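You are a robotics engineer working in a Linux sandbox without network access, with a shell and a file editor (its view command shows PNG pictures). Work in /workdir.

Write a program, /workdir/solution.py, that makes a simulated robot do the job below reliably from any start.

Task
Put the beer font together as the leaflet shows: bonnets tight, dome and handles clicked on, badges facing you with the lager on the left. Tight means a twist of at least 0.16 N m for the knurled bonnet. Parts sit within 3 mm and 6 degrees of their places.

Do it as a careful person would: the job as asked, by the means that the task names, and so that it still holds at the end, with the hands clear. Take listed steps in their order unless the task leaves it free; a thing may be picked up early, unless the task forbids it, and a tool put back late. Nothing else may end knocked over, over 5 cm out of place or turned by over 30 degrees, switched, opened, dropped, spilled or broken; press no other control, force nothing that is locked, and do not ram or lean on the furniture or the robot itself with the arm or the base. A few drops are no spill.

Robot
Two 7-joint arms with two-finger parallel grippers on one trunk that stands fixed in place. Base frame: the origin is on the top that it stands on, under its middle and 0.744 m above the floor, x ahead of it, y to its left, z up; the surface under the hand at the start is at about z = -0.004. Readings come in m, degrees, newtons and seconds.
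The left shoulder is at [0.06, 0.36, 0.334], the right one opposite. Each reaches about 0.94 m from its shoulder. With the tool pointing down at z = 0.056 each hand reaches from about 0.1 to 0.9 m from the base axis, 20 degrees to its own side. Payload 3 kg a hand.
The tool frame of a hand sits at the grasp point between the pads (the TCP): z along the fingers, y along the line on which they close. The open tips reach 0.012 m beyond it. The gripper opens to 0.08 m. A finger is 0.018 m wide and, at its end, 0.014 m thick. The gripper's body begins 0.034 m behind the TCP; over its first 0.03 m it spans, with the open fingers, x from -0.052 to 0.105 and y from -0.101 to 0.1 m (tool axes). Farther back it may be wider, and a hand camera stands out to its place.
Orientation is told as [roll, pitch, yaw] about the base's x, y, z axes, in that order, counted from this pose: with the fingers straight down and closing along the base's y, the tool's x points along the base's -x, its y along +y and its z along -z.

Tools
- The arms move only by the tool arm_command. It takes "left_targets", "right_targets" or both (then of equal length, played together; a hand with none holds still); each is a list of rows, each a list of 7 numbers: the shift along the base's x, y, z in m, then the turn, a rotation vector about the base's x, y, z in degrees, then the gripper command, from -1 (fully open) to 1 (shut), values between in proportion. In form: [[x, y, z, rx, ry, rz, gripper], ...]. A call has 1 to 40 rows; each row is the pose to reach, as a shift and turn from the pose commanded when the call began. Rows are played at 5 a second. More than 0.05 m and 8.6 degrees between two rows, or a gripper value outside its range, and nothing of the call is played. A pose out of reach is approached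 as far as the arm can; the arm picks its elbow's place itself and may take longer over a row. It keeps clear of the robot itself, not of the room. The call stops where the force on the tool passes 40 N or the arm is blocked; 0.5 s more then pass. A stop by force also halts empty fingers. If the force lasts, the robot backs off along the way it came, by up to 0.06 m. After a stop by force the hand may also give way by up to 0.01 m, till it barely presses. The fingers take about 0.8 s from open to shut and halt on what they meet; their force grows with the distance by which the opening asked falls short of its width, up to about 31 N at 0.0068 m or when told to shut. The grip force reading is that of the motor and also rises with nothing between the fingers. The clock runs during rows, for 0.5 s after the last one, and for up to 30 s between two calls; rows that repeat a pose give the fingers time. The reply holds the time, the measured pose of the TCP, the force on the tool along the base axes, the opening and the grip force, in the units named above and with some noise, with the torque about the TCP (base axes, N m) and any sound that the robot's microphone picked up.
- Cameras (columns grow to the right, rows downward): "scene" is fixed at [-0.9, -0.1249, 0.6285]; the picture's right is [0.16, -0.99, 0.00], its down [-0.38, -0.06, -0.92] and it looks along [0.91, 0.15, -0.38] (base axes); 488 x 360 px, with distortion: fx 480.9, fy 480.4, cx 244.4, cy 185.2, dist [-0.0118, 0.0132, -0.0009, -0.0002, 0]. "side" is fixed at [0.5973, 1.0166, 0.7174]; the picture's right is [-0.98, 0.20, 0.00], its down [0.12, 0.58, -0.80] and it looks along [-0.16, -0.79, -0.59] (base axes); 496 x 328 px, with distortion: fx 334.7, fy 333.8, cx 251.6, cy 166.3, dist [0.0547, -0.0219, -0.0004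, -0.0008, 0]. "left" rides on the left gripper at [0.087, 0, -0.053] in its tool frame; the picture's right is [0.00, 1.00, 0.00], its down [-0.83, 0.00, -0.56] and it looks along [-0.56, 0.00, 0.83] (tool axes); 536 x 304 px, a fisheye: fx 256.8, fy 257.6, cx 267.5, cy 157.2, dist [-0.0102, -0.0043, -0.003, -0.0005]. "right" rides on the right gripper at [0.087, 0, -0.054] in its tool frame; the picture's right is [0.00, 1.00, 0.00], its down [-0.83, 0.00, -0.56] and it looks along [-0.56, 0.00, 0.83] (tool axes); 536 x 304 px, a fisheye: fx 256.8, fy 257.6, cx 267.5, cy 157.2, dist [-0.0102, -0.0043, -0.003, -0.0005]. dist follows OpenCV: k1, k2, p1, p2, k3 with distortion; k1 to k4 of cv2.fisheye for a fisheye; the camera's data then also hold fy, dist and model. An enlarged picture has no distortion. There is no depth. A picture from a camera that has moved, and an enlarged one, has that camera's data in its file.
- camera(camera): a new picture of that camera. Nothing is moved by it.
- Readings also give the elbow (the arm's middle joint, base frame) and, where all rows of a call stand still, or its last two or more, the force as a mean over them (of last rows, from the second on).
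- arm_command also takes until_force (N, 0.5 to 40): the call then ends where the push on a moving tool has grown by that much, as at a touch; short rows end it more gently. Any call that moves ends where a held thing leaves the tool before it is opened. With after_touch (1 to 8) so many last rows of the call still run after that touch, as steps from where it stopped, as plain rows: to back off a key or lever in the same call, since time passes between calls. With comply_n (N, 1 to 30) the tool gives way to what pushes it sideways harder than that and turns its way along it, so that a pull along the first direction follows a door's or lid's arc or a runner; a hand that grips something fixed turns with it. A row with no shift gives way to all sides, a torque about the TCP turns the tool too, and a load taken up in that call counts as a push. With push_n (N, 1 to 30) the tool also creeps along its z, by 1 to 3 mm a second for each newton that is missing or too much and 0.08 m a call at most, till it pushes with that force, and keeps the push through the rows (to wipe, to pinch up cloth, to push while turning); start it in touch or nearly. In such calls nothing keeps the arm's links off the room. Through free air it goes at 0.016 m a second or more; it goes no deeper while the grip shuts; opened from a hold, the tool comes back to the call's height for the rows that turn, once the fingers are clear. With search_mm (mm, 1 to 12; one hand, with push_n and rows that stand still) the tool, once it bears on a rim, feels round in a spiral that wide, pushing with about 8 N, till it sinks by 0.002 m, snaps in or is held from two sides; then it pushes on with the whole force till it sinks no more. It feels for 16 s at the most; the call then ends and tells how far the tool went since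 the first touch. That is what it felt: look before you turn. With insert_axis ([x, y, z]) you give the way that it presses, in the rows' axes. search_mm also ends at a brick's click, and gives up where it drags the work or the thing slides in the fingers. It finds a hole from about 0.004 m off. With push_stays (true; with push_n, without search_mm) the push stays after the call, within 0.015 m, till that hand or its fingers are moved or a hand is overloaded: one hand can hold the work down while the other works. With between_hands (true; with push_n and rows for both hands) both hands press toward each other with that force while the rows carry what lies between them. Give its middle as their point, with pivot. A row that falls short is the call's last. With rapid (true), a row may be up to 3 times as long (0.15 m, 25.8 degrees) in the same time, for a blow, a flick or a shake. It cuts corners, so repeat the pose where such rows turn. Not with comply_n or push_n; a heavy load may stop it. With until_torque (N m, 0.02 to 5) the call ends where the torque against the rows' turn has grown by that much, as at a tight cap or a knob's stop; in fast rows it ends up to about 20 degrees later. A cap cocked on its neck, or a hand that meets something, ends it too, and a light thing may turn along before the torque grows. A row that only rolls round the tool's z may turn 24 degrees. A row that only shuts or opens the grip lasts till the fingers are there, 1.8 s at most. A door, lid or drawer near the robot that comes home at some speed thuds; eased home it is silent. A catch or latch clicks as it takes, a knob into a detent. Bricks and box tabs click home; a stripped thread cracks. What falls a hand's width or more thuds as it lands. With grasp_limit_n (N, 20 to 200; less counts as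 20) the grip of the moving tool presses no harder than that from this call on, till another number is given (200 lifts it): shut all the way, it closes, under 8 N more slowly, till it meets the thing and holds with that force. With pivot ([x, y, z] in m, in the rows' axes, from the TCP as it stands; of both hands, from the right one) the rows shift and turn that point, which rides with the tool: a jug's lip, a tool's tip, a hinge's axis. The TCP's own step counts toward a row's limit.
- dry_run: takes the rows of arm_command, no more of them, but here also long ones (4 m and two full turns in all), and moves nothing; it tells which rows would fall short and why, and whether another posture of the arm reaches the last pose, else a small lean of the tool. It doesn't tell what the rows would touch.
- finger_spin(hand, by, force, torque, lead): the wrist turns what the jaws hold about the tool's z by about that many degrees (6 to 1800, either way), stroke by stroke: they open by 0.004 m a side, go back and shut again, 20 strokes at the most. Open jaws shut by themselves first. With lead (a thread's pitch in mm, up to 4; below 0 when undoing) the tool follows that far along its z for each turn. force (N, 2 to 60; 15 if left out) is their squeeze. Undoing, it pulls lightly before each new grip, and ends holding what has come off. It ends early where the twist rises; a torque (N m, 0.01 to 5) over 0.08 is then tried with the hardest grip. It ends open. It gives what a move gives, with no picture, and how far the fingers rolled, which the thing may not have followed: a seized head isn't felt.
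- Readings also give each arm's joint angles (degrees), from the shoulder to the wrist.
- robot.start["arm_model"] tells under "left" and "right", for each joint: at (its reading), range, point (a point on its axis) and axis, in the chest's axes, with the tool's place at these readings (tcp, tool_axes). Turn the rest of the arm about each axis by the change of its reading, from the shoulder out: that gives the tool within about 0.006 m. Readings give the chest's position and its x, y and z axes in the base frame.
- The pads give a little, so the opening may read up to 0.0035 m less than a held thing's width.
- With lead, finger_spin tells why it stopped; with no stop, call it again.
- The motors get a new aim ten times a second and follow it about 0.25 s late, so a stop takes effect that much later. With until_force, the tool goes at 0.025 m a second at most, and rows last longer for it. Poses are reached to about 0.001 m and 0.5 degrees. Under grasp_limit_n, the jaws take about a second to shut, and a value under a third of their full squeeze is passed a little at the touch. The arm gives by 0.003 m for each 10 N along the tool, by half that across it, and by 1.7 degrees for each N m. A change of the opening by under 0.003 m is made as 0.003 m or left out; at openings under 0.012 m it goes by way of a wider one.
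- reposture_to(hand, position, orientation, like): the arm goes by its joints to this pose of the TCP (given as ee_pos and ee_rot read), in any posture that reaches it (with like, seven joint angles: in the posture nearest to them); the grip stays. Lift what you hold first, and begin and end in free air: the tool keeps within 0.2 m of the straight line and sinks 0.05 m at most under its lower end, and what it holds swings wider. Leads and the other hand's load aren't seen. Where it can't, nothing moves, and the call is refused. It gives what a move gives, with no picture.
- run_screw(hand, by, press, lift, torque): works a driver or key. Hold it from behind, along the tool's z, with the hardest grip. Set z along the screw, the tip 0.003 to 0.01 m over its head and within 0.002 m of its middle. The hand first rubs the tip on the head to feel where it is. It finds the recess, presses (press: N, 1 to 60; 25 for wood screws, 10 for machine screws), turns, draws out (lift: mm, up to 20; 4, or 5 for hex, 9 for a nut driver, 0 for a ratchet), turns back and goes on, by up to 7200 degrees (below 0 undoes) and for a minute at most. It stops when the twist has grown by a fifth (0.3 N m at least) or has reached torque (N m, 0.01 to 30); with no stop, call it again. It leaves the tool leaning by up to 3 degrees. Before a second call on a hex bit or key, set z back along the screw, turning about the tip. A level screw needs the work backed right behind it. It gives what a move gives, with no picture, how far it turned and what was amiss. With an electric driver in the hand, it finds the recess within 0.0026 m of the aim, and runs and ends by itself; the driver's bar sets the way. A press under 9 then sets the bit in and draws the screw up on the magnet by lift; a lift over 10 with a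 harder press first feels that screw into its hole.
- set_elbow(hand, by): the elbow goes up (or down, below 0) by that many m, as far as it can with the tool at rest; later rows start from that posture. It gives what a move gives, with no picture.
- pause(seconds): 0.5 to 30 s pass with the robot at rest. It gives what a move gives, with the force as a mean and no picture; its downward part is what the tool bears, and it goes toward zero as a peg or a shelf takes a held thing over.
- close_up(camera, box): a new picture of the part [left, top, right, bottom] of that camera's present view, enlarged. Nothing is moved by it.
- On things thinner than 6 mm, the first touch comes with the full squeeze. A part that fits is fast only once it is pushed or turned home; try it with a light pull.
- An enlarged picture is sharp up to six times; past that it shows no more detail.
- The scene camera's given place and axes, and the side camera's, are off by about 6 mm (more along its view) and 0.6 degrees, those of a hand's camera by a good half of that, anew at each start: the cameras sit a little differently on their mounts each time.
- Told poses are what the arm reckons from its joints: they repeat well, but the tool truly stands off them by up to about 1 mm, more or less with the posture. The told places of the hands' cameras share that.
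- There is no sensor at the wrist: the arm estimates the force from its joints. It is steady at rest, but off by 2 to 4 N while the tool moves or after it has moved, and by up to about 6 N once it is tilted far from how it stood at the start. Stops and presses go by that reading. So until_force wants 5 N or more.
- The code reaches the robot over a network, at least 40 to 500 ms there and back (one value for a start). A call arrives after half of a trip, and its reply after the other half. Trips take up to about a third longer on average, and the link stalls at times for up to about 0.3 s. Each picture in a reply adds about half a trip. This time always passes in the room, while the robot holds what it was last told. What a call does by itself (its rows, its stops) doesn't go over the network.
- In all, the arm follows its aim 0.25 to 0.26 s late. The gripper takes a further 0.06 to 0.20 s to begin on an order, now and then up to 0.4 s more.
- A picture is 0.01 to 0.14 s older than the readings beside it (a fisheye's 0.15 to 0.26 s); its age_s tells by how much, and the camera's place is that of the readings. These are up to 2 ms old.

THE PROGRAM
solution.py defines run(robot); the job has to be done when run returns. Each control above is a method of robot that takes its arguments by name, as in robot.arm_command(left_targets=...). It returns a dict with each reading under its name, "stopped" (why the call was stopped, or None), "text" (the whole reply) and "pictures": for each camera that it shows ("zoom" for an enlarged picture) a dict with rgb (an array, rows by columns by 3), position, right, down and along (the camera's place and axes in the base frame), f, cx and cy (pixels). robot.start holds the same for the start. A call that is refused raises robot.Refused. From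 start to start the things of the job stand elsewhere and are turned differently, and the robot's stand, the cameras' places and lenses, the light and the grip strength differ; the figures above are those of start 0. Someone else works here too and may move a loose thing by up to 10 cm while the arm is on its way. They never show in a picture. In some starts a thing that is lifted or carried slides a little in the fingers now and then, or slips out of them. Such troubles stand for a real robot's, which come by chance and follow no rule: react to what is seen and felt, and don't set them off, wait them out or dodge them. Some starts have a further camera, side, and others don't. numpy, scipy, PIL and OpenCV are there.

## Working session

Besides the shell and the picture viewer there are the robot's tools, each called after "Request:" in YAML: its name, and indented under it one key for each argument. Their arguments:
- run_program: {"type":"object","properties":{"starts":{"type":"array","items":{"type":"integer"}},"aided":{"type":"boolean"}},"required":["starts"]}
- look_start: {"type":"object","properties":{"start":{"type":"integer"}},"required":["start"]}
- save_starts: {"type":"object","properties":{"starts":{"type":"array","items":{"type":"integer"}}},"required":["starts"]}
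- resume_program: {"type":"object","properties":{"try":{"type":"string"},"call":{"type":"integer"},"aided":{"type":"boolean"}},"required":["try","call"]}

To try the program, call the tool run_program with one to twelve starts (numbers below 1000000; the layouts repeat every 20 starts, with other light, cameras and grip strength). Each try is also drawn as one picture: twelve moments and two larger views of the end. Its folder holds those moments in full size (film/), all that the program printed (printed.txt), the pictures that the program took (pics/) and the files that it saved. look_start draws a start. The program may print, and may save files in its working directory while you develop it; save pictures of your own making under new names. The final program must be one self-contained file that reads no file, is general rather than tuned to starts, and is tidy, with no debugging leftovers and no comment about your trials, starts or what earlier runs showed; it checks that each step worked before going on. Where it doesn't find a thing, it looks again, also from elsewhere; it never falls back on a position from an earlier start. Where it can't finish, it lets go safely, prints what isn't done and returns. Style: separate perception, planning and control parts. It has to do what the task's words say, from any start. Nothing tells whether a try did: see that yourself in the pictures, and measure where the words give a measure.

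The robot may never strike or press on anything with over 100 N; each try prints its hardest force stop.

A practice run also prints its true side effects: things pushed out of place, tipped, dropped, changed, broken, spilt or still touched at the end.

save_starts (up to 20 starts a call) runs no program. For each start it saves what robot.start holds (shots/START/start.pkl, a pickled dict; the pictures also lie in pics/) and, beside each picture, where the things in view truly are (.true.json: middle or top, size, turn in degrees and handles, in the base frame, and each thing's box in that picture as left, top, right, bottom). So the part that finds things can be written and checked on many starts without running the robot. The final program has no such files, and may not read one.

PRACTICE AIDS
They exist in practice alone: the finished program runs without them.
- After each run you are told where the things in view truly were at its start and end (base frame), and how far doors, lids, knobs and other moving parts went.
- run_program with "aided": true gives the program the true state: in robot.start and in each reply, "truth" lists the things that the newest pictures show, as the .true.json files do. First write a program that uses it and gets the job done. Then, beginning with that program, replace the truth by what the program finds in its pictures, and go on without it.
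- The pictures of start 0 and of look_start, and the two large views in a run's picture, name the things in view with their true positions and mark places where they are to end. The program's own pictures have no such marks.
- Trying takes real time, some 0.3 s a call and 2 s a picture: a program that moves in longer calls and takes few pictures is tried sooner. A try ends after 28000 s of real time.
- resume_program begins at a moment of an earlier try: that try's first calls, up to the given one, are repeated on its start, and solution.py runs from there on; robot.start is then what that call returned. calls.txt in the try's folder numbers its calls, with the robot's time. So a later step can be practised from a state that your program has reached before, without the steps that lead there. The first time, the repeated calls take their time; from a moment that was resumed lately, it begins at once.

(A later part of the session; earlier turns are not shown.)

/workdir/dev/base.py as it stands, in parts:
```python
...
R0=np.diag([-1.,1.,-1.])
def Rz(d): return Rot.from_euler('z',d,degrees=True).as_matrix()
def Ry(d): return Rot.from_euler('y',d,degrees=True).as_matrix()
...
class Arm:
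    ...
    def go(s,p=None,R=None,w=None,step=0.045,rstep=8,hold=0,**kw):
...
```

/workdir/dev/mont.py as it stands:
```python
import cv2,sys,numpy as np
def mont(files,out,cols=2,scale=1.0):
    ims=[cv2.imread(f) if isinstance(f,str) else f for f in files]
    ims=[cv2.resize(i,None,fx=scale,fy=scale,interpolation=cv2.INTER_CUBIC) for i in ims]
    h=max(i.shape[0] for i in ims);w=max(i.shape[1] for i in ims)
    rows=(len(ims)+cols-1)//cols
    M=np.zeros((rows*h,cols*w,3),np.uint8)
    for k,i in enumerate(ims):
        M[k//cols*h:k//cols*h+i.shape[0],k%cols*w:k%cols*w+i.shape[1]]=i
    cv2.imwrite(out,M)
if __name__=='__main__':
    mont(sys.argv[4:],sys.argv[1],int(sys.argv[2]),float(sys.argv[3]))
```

View /workdir/v/a.png

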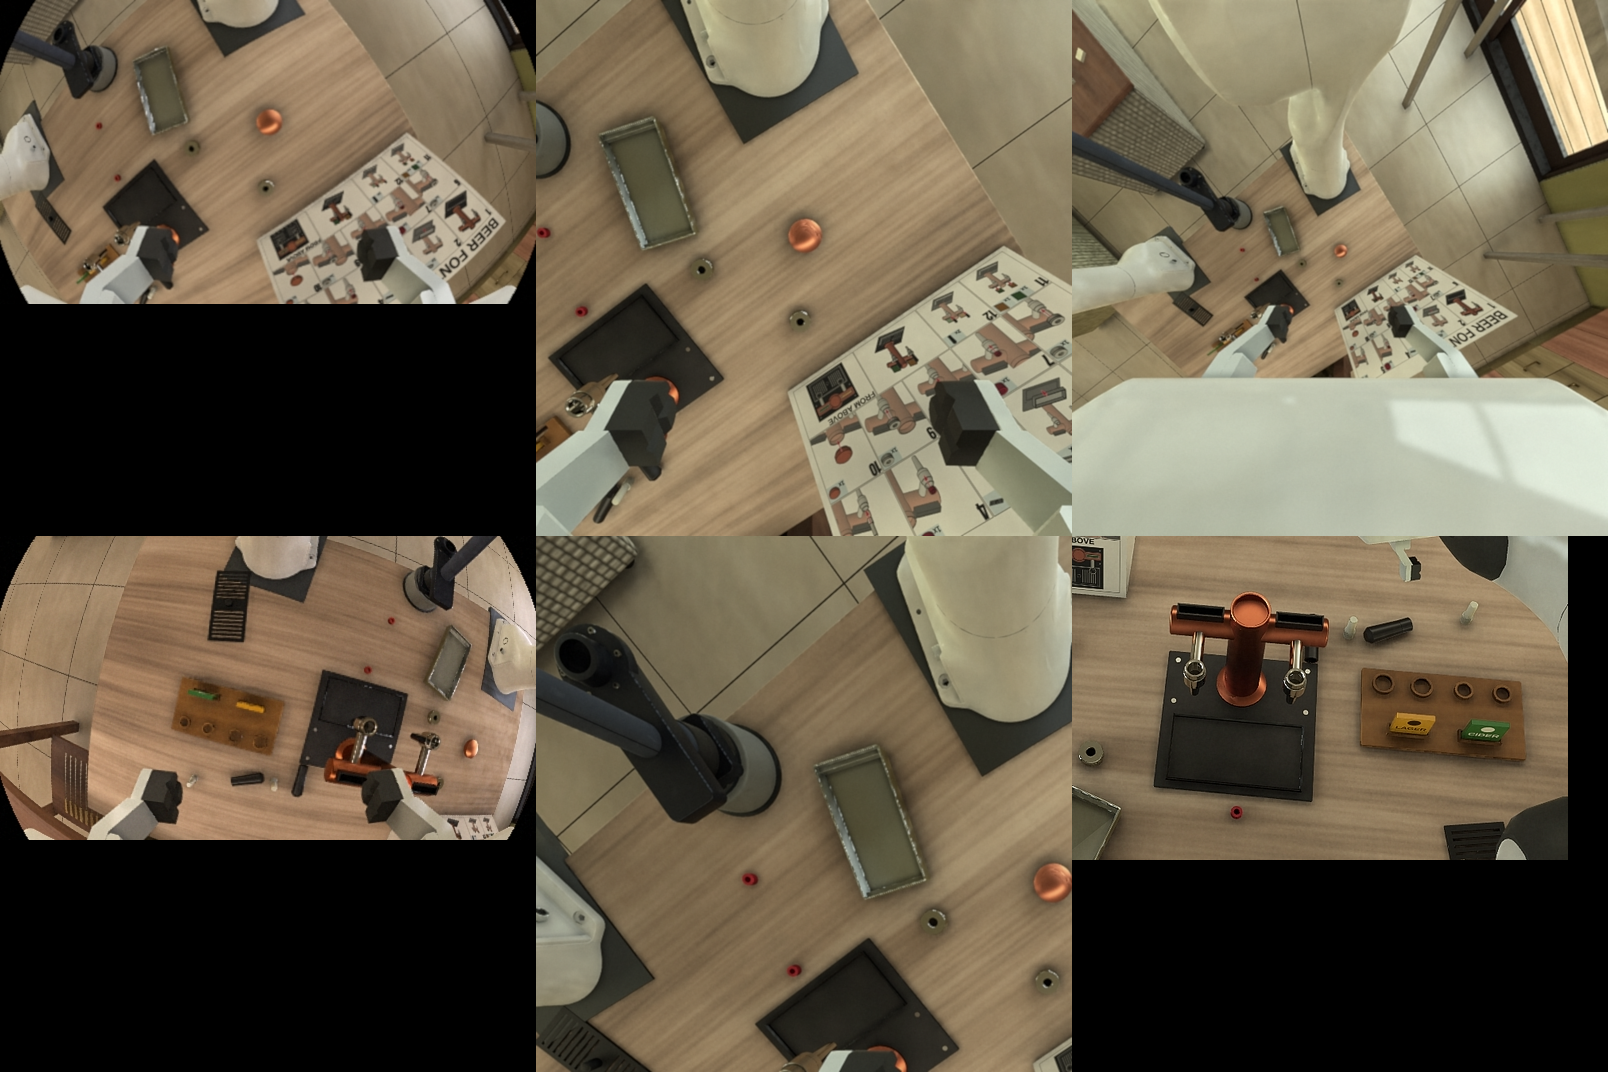

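```bash
cd /workdir; cat >> dev/base.py <<'E'
def cam_pose(p,R):
    T=R@R0
    return p+T@np.array([0.0865,0,-0.053]), T@np.array([[0,1,0],[-0.827,0,-0.562],[-0.562,0,0.827]]).T
def zoom(robot,arm,pt,rad):
    c,C=cam_pose(arm.p,arm.R)
    q=C.T@(np.array(pt)-c); d=np.linalg.norm(q)
    th=math.acos(q[2]/d); r=np.hypot(q[0],q[1])+1e-9
    u=267.5+256.8*th*q[0]/r; v=157.2+257.6*th*q[1]/r
    h=256.8*rad/d
    box=[float(max(0,u-h)),float(max(0,v-h)),float(min(536,u+h)),float(min(304,v+h))]
    o=robot.close_up(camera=arm.side,box=box)
    z=o['pictures']['zoom']; z['side']=arm.side; z['box']=box
    for k in('ee_pos','ee_rot','width','joint angles'): z[k]=arm.last[arm.side+'_'+k]
    return z
def look_pose(pt,dist,yaw,pitch,up=10):
    "tool pose whose camera sees pt `up` degrees above its axis"
    R=Rz(yaw)@Ry(pitch)
    c,C=cam_pose(np.zeros(3),R)
    ray=C@np.array([0,-math.sin(math.radians(up)),math.cos(math.radians(up))])
    return np.array(pt)-ray*dist-c,R
E
cat > dev/cv.py <<'E'
import numpy as np,cv2,json
def load(f):
    j=json.load(open(f[:-3]+'json'));j['rgb']=cv2.imread(f)[...,::-1].copy()
    for k in('position','right','down','along'): j[k]=np.array(j[k])
    return j
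def ray(j,u,v):
    x=(u-j['cx'])/j['f'];y=(v-j['cy'])/j.get('fy',j['f'])
    if j.get('model')=='fisheye':
        x,y=cv2.fisheye.undistortPoints(np.array([[[x,y]]],float),np.eye(3),np.array(j['dist'],float))[0,0]
    return x*j['right']+y*j['down']+j['along']
def onz(j,u,v,z):
    d=ray(j,u,v);return j['position']+d*(z-j['position'][2])/d[2]
E
cd dev; python3 -c "
from cv import *
j=load('../runs/004_start8/pics/008_right.png')
for u,v in [(323,135),(409,157),(300,225)]: print(onz(j,u,v,0.004))
j=load('../runs/004_start8/pics/005_zoom.png')
for u,v in [(331,404),(221,488),(423,513)]: print(onz(j,u,v,0.004))
"
```

```text
[ 0.28253442 -0.17370829  0.004     ]
[0.25565892 0.03084729 0.004     ]
[ 0.46954949 -0.15465524  0.004     ]
[0.25847258 0.0235487  0.004     ]
[ 0.28039641 -0.17306678  0.004     ]
[0.44936286 0.04750112 0.004     ]
```

```bash
cd /workdir; cat > dev/e3.py <<'E'
def run(robot):
    L=Arm(robot,'left');A=Arm(robot,'right')
    D=[]
    def Z(arm,pt,rad,tag):
        z=zoom(robot,arm,pt,rad);z['tag']=tag;D.append(z)
    F=lambda x,y,z: np.array([0.418,-0.058,0])+Rz(6.5)@np.array([x,y,z])
    L.go([0.35,0.50,0.45])
    for yaw,pitch,dist in [(6,34,0.33),(6,0,0.32),(50,0,0.32),(96,0,0.3),(96,-25,0.3),(140,10,0.3),(186,10,0.3),(96,34,0.3),(-45,10,0.32)]:
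        p,R=look_pose(F(-0.04,0,0.12),dist,yaw,pitch)
        A.go([A.p[0],A.p[1],max(A.p[2],0.33)])
        A.go([p[0],p[1],max(p[2],0.33)],R)
        o=A.go(p,R,hold=2)
        print(yaw,pitch,np.round(p,3),o['right_ee_pos'],o['right_joint angles'])
        Z(A,F(-0.04,0,0.1),0.16,'font')
        Z(A,F(-0.03,-0.045,0.17),0.06,'topR')
        Z(A,F(-0.03,0.045,0.17),0.06,'topL')
        Z(A,F(-0.07,0,0.0),0.13,'plate')
        Z(A,A.p+A.R@np.array([0,0.047,0.008]),0.022,'f+')
        Z(A,A.p+A.R@np.array([0,-0.047,0.008]),0.022,'f-')
    A.go([0.45,-0.3,0.33],Rz(0))
    for pt,rad,tag in [((0.54,-0.246,0.008),0.045,'handle'),((0.584,-0.353,0.021),0.035,'piston'),((0.405,-0.382,0.03),0.05,'badge')]:
        for yaw,pitch in [(0,0),(90,0)]:
            p,R=look_pose(pt,0.22,yaw,pitch);A.go(p,R,hold=2);Z(A,pt,rad,tag)
    Z(A,(0.42,-0.33,0.01),0.12,'rack')
    A.go([0.42,-0.22,0.45],Rz(0))
    for pt,rad,tag in [((0.316,0.273,0.011),0.04,'dome'),((0.426,0.201,0.005),0.03,'bonnet'),((0.143,0.115,0.009),0.11,'tray')]:
        for yaw,pitch in [(-10,0),(-80,0)] if tag!='tray' else [(-100,20),(-170,10)]:
            p,R=look_pose(pt,0.22 if tag!='tray' else 0.3,yaw,pitch);o=L.go(p,R,hold=2);Z(L,pt,rad,tag)
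            print(tag,np.round(p,3),o['left_ee_pos'])
    L.go([0.3,0.2,0.45],Rz(-90))
    o=L.go([0.42,0.2,0.58],Rz(-90)@Ry(-50),hold=2)
    print(o['left_ee_pos'],o['left_ee_rot'])
    for yaw in(0,90):
        o=A.go(R=Rz(yaw),hold=2)
        Z(L,A.p+[0,0,0.1],0.2,'hand'); D[-1]['other']=(o['right_ee_pos'],o['right_ee_rot'],o['right_joint angles'])
        Z(L,A.p+[0,0,0.03],0.07,'hand'); D[-1]['other']=(o['right_ee_pos'],o['right_ee_rot'],o['right_joint angles'])
    pickle.dump(D,open('d1.pkl','wb'))
E
cat dev/base.py dev/e3.py > solution.py
```

```text
(no output)
```

Request:
run_program:
  starts: [8]

```text
start 8: the program ran to its end; ended at 126 s after 117 calls; force stops 0; side effects: none; picture: runs/005_start8/film.png
truly, at the start (base frame, m): steel drip tray middle [0.143, 0.115, 0.009], turned -13.0 degrees; black drip grid middle [0.214, -0.406, 0.007], turned -164.0 degrees; red seat seal middle [0.244, -0.087, 0.002], turned -150.0 degrees; white piston middle [0.527, -0.195, 0.021], turned 54.0 degrees; yellow lager badge middle [0.395, -0.289, 0.034], turned -84.0 degrees; red seat seal middle [0.116, -0.065, 0.002], turned -79.0 degrees; white piston middle [0.584, -0.353, 0.021], turned 52.0 degrees; green cider badge middle [0.405, -0.382, 0.034], turned -84.0 degrees; knurled bonnet middle [0.282, 0.113, 0.005], turned 166.0 degrees; black tap handle middle [0.507, -0.145, 0.008], turned 105.0 degrees; knurled bonnet middle [0.426, 0.201, 0.005], turned -112.0 degrees; black tap handle middle [0.54, -0.246, 0.008], turned 22.0 degrees; copper dome cap middle [0.316, 0.273, 0.011], turned 99.0 degrees; font leaflet middle [0.591, 0.333, 0.125], turned -84.0 degrees
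truly, at the end (base frame, m): steel drip tray middle [0.143, 0.115, 0.009], turned -13.0 degrees; black drip grid middle [0.214, -0.406, 0.007], turned -164.0 degrees; red seat seal middle [0.244, -0.087, 0.002], turned -150.0 degrees; white piston middle [0.527, -0.195, 0.021], turned 54.0 degrees; yellow lager badge middle [0.395, -0.289, 0.034], turned -84.0 degrees; red seat seal middle [0.116, -0.065, 0.002], turned -79.0 degrees; white piston middle [0.584, -0.353, 0.021], turned 52.0 degrees; green cider badge middle [0.405, -0.382, 0.034], turned -84.0 degrees; knurled bonnet middle [0.282, 0.113, 0.005], turned 166.0 degrees; black tap handle middle [0.507, -0.145, 0.008], turned 105.0 degrees; knurled bonnet middle [0.426, 0.201, 0.005], turned -112.0 degrees; black tap handle middle [0.54, -0.246, 0.008], turned 22.0 degrees; copper dome cap middle [0.316, 0.273, 0.011], turned 99.0 degrees
6 34 [ 0.476 -0.052  0.353] [0.4758, -0.0528, 0.3527] [13.4, 14.5, 19.4, 96.1, 10.3, 100.9, 26.5]
6 0 [ 0.334 -0.067  0.359] [0.334, -0.0671, 0.3593] [19.2, -29.8, 24.8, 141.5, 12.9, 66.6, 29.6]
50 0 [ 0.35  -0.097  0.359] [0.3496, -0.0967, 0.3591] [26.5, -29.8, 14.1, 143.4, 7.7, 65.8, -14.4]
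96 0 [ 0.382 -0.099  0.341] [0.3824, -0.0988, 0.3408] [33.1, -23.5, 5.5, 141.6, 2.6, 62.1, -58.9]
96 -25 [ 0.391 -0.188  0.305] [0.3911, -0.1879, 0.3047] [34.7, -33.5, -16.1, 157.4, 20.3, 50.1, -87.9]
140 10 [ 0.376 -0.061  0.344] [0.3764, -0.0612, 0.3439] [40.9, -20.5, 5.7, 138.9, -9.3, 61.0, -89.2]
186 10 [ 0.376 -0.063  0.344] [0.3761, -0.0626, 0.3439] [48.5, -24.4, -2.9, 144.1, -9.8, 52.9, -134.6]
96 34 [0.369 0.03  0.323] [0.369, 0.03, 0.3233] [42.4, 8.9, 18.2, 107.9, -21.3, 92.7, -30.1]
-45 10 [ 0.376 -0.061  0.363] [0.3771, -0.0611, 0.3629] [28.1, -20.6, 10.4, 135.4, 14.7, 66.7, 76.7]
dome [0.312 0.274 0.159] [0.3127, 0.2735, 0.159]
dome [0.315 0.277 0.159] [0.3152, 0.2764, 0.1582]
bonnet [0.422 0.202 0.153] [0.4221, 0.2014, 0.1529]
bonnet [0.425 0.205 0.153] [0.4251, 0.2044, 0.1528]
tray [0.136 0.074 0.229] [0.1359, 0.0746, 0.2289]
tray [0.141 0.115 0.233] [0.1405, 0.115, 0.233]
[0.42, 0.2003, 0.58] [-0.1, -50.0, -89.7]
```

```bash
cd /workdir; ls runs/005_start8; cp runs/005_start8/d1.pkl dev/; cd dev; python3 -c "
import pickle
from mont import mont
D=pickle.load(open('d1.pkl','rb'))
print(len(D),[(i,d['tag']) for i,d in enumerate(D) if i>=54])
mont([D[i]['rgb'][::-1,::-1,::-1] for i in [0,1,3,6,7,15,24,25,10]],'../v/a.png',3)
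mont([D[i]['rgb'][::-1,::-1,::-1] for i in [54,55,56,58,60,61,63,65,67,68,69,70]],'../v/b.png',4,0.85)
"
```

```text
calls.txt
d1.pkl
film
film.png
pics
printed.txt
solution.py
71 [(54, 'handle'), (55, 'handle'), (56, 'piston'), (57, 'piston'), (58, 'badge'), (59, 'badge'), (60, 'rack'), (61, 'dome'), (62, 'dome'), (63, 'bonnet'), (64, 'bonnet'), (65, 'tray'), (66, 'tray'), (67, 'hand'), (68, 'hand'), (69, 'hand'), (70, 'hand')]
```

View /workdir/v/a.png

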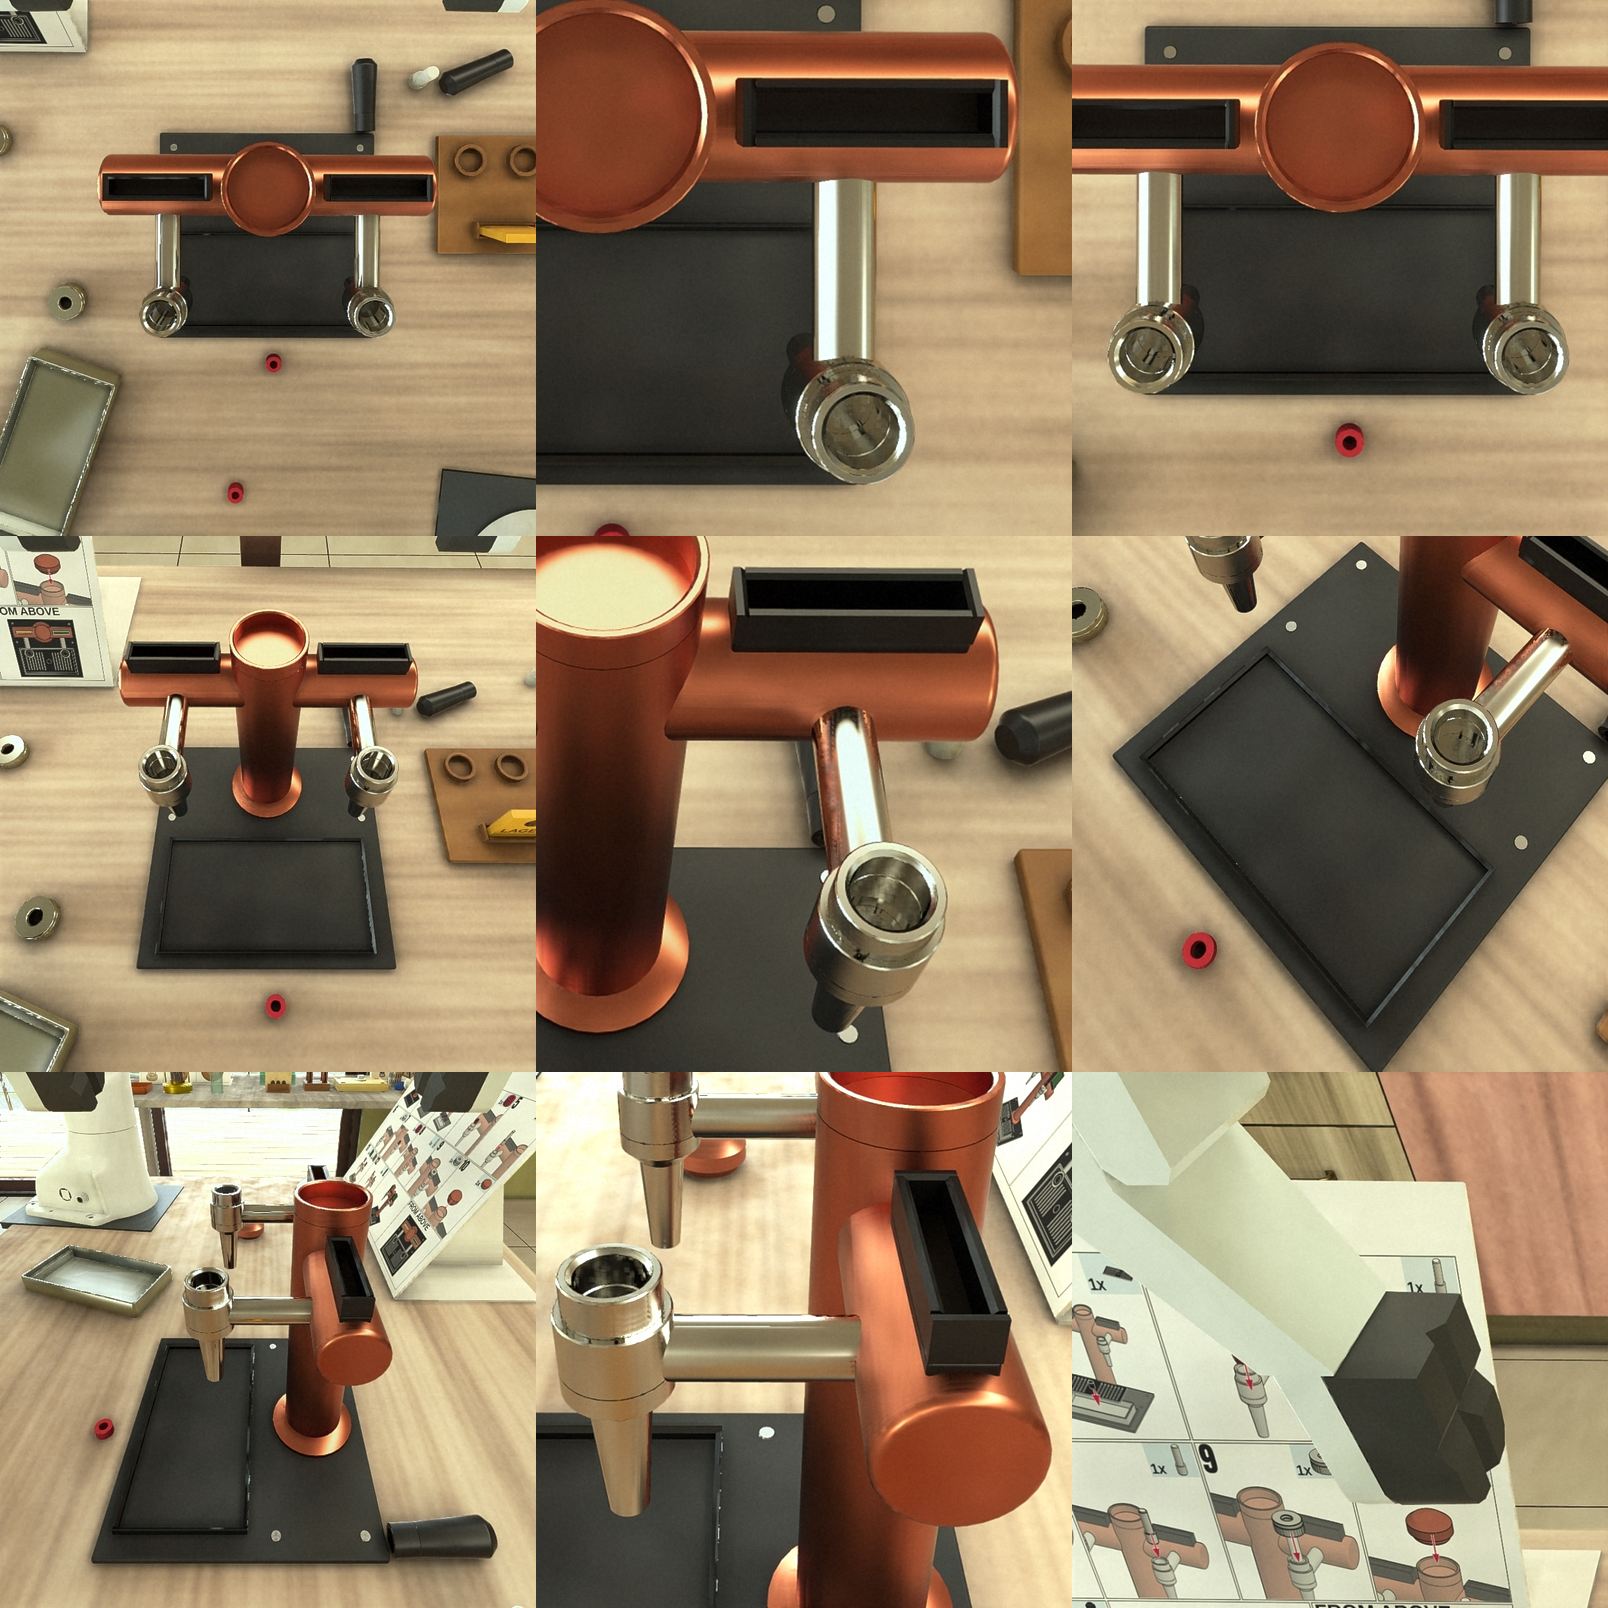

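View /workdir/v/b.png

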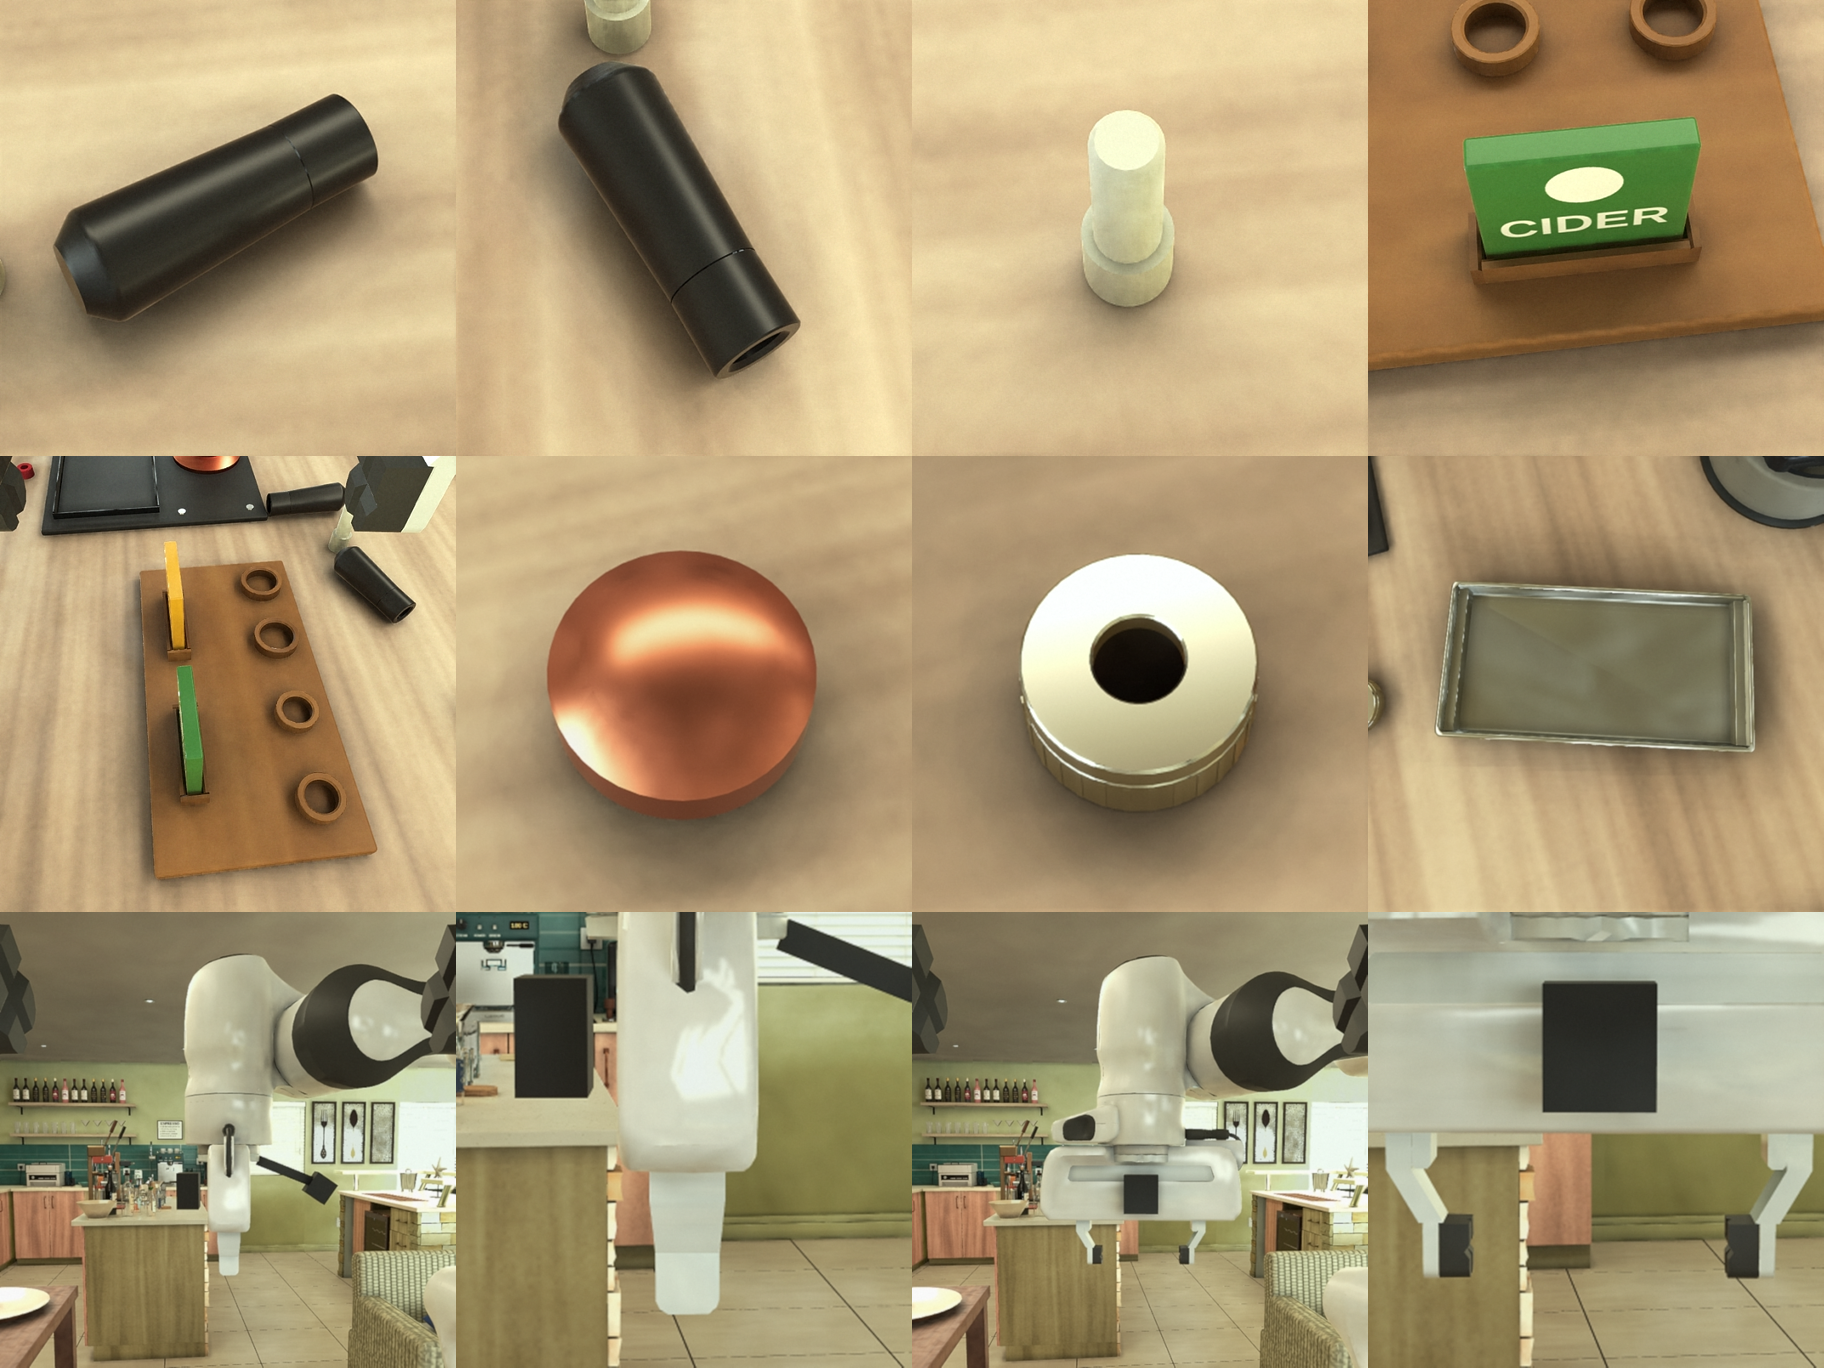

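```bash
cd /workdir/dev; cat > t3.py <<'E'
import pickle,numpy as np
from cv import *
from base import Rz
D=pickle.load(open('d1.pkl','rb'))
def tri(*obs):
    A=np.zeros((3,3));b=np.zeros(3);L=[]
    for i,x,y in obs:
        d=ray(D[i],535-x,535-y);d/=np.linalg.norm(d);M=np.eye(3)-np.outer(d,d);A+=M;b+=M@D[i]['position'];L.append((M,D[i]['position']))
    p=np.linalg.solve(A,b);return p,max(np.linalg.norm(M@(p-c)) for M,c in L)
c,_=tri((0,268,188),(6,269,104),(24,333,124));print(c)
s=0.168/0.18
def show(n,*o):
    p,e=tri(*o);print(n,np.round(Rz(-6.3)@(p-[c[0],c[1],-0.002])/s*1000,1),round(e*1000,1))
show('col',(0,268,188),(6,269,104),(24,333,124))
show('tapR',(0,372,315),(6,375,227),(24,207,210))
show('tapL',(0,162,313),(6,162,227),(24,227,120))
show('screwBR',(0,362,148),(24,363,463))
show('screwFR',(6,364,281),(24,276,463))
show('screwFL',(6,172,281),(24,273,274))
show('plateFR',(6,396,431),(24,91,487))
show('plateBR',(0,375,133),(24,389,487))
show('frameFR',(6,378,417),(24,111,457))
show('frameBR',(6,365,302),(24,249,457))
show('slotFR',(0,432,199),(6,412,124),(24,342,226))
show('slotBR',(0,432,175),(6,410,107),(24,376,226))
show('slotFL',(0,324,199),(6,319,124),(24,326,166))
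show('spout',(6,360,279),(24,215,306))
show('barend',(0,436,185),(24,356,287))
show('flange',(6,267,254),(24,312,355))
for i in range(0,54,6):
    d=D[i];from base import *
    T=Rot.from_euler('xyz',d['ee_rot'],degrees=True).as_matrix()@R0
    print(np.round(T.T@(d['position']-d['ee_pos'])*1000,2),np.round(T.T@d['along'],4),np.round(T.T@d['right'],4),np.round((D[i+5]['position']-d['position'])*1000,2),D[i+4]['f'],D[i+4]['cx'],D[i+4]['cy'],np.round(D[i+4]['box'],1))
E
python3 t3.py
```

```text
[ 0.42064763 -0.05856147  0.21748832]
col [  0.    0.  235.2] 3.2
tapR [-74.6 -61.3 211.2] 4.4
tapL [-73.9  61.  211.5] 4.3
screwBR [ 28.5 -96.1   6.2] 3.4
screwFR [-37.  -96.9  13.3] 2.4
screwFL [-36.2  94.3  10.2] 2.6
plateFR [-165.  -109.6    9.9] 3.4
plateBR [  44.2 -110.     3.4] 3.2
frameFR [-155.2  -94.2   16.8] 3.1
frameBR [-57.4 -94.5  15.3] 1.5
slotFR [ -7.  -91.  223.3] 3.9
slotBR [  7.4 -91.5 223.7] 2.5
slotFL [ -6.8 -31.7 222.4] 4.0
spout [-78.1 -65.  139.2] 0.9
barend [  -0.5 -102.9  194.6] 2.8
flange [-1.4 -0.1 -1.9] 1.5
[ 85.73   0.48 -52.82] [-5.626e-01  5.000e-04  8.268e-01] [ 3.e-04  1.e+00 -4.e-04] [0. 0. 0.] 805.4 -223.1 -163.4 [335.2 223.4 439.6 304. ]
[ 85.54   0.36 -52.8 ] [-5.634e-01  7.000e-04  8.262e-01] [ 8.000e-04  9.999e-01 -3.000e-04] [0. 0. 0.] 805.4 -223.1 -163.4 [335.2 223.4 439.6 304. ]
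[ 85.57   0.27 -52.45] [-5.633e-01 -7.000e-04  8.263e-01] [9.0e-04 1.0e+00 1.3e-03] [0. 0. 0.] 805.4 -223.1 -163.4 [335.2 223.4 439.6 304. ]
[ 85.22   0.3  -52.9 ] [-5.625e-01 -7.000e-04  8.268e-01] [-1.e-04  1.e+00  8.e-04] [ 0.   0.  -0.1] 805.4 -223.1 -163.4 [335.2 223.4 439.6 304. ]
[ 85.68   0.12 -52.95] [-5.630e-01  4.000e-04  8.265e-01] [9.0000e-04 1.0001e+00 2.0000e-04] [0. 0. 0.] 805.4 -223.1 -163.4 [335.2 223.4 439.6 304. ]
[ 85.67   0.45 -52.59] [-0.5616 -0.0012  0.8274] [-6.0e-04  1.0e+00  1.1e-03] [0. 0. 0.] 805.4 -223.1 -163.4 [335.2 223.4 439.6 304. ]
[ 85.5    0.36 -52.52] [-0.561  -0.0009  0.8277] [-7.e-04  1.e+00  6.e-04] [0. 0. 0.] 805.4 -223.1 -163.4 [335.2 223.4 439.6 304. ]
[ 85.66   0.39 -52.83] [-0.5629 -0.001   0.8265] [-3.e-04  1.e+00  9.e-04] [0. 0. 0.] 805.4 -223.1 -163.4 [335.2 223.4 439.6 304. ]
[ 8.557e+01 -5.000e-02 -5.267e+01] [-0.5621  0.0013  0.8272] [ 1.2e-03  1.0e+00 -9.0e-04] [0. 0. 0.] 805.4 -223.1 -163.4 [335.2 223.4 439.6 304. ]
```

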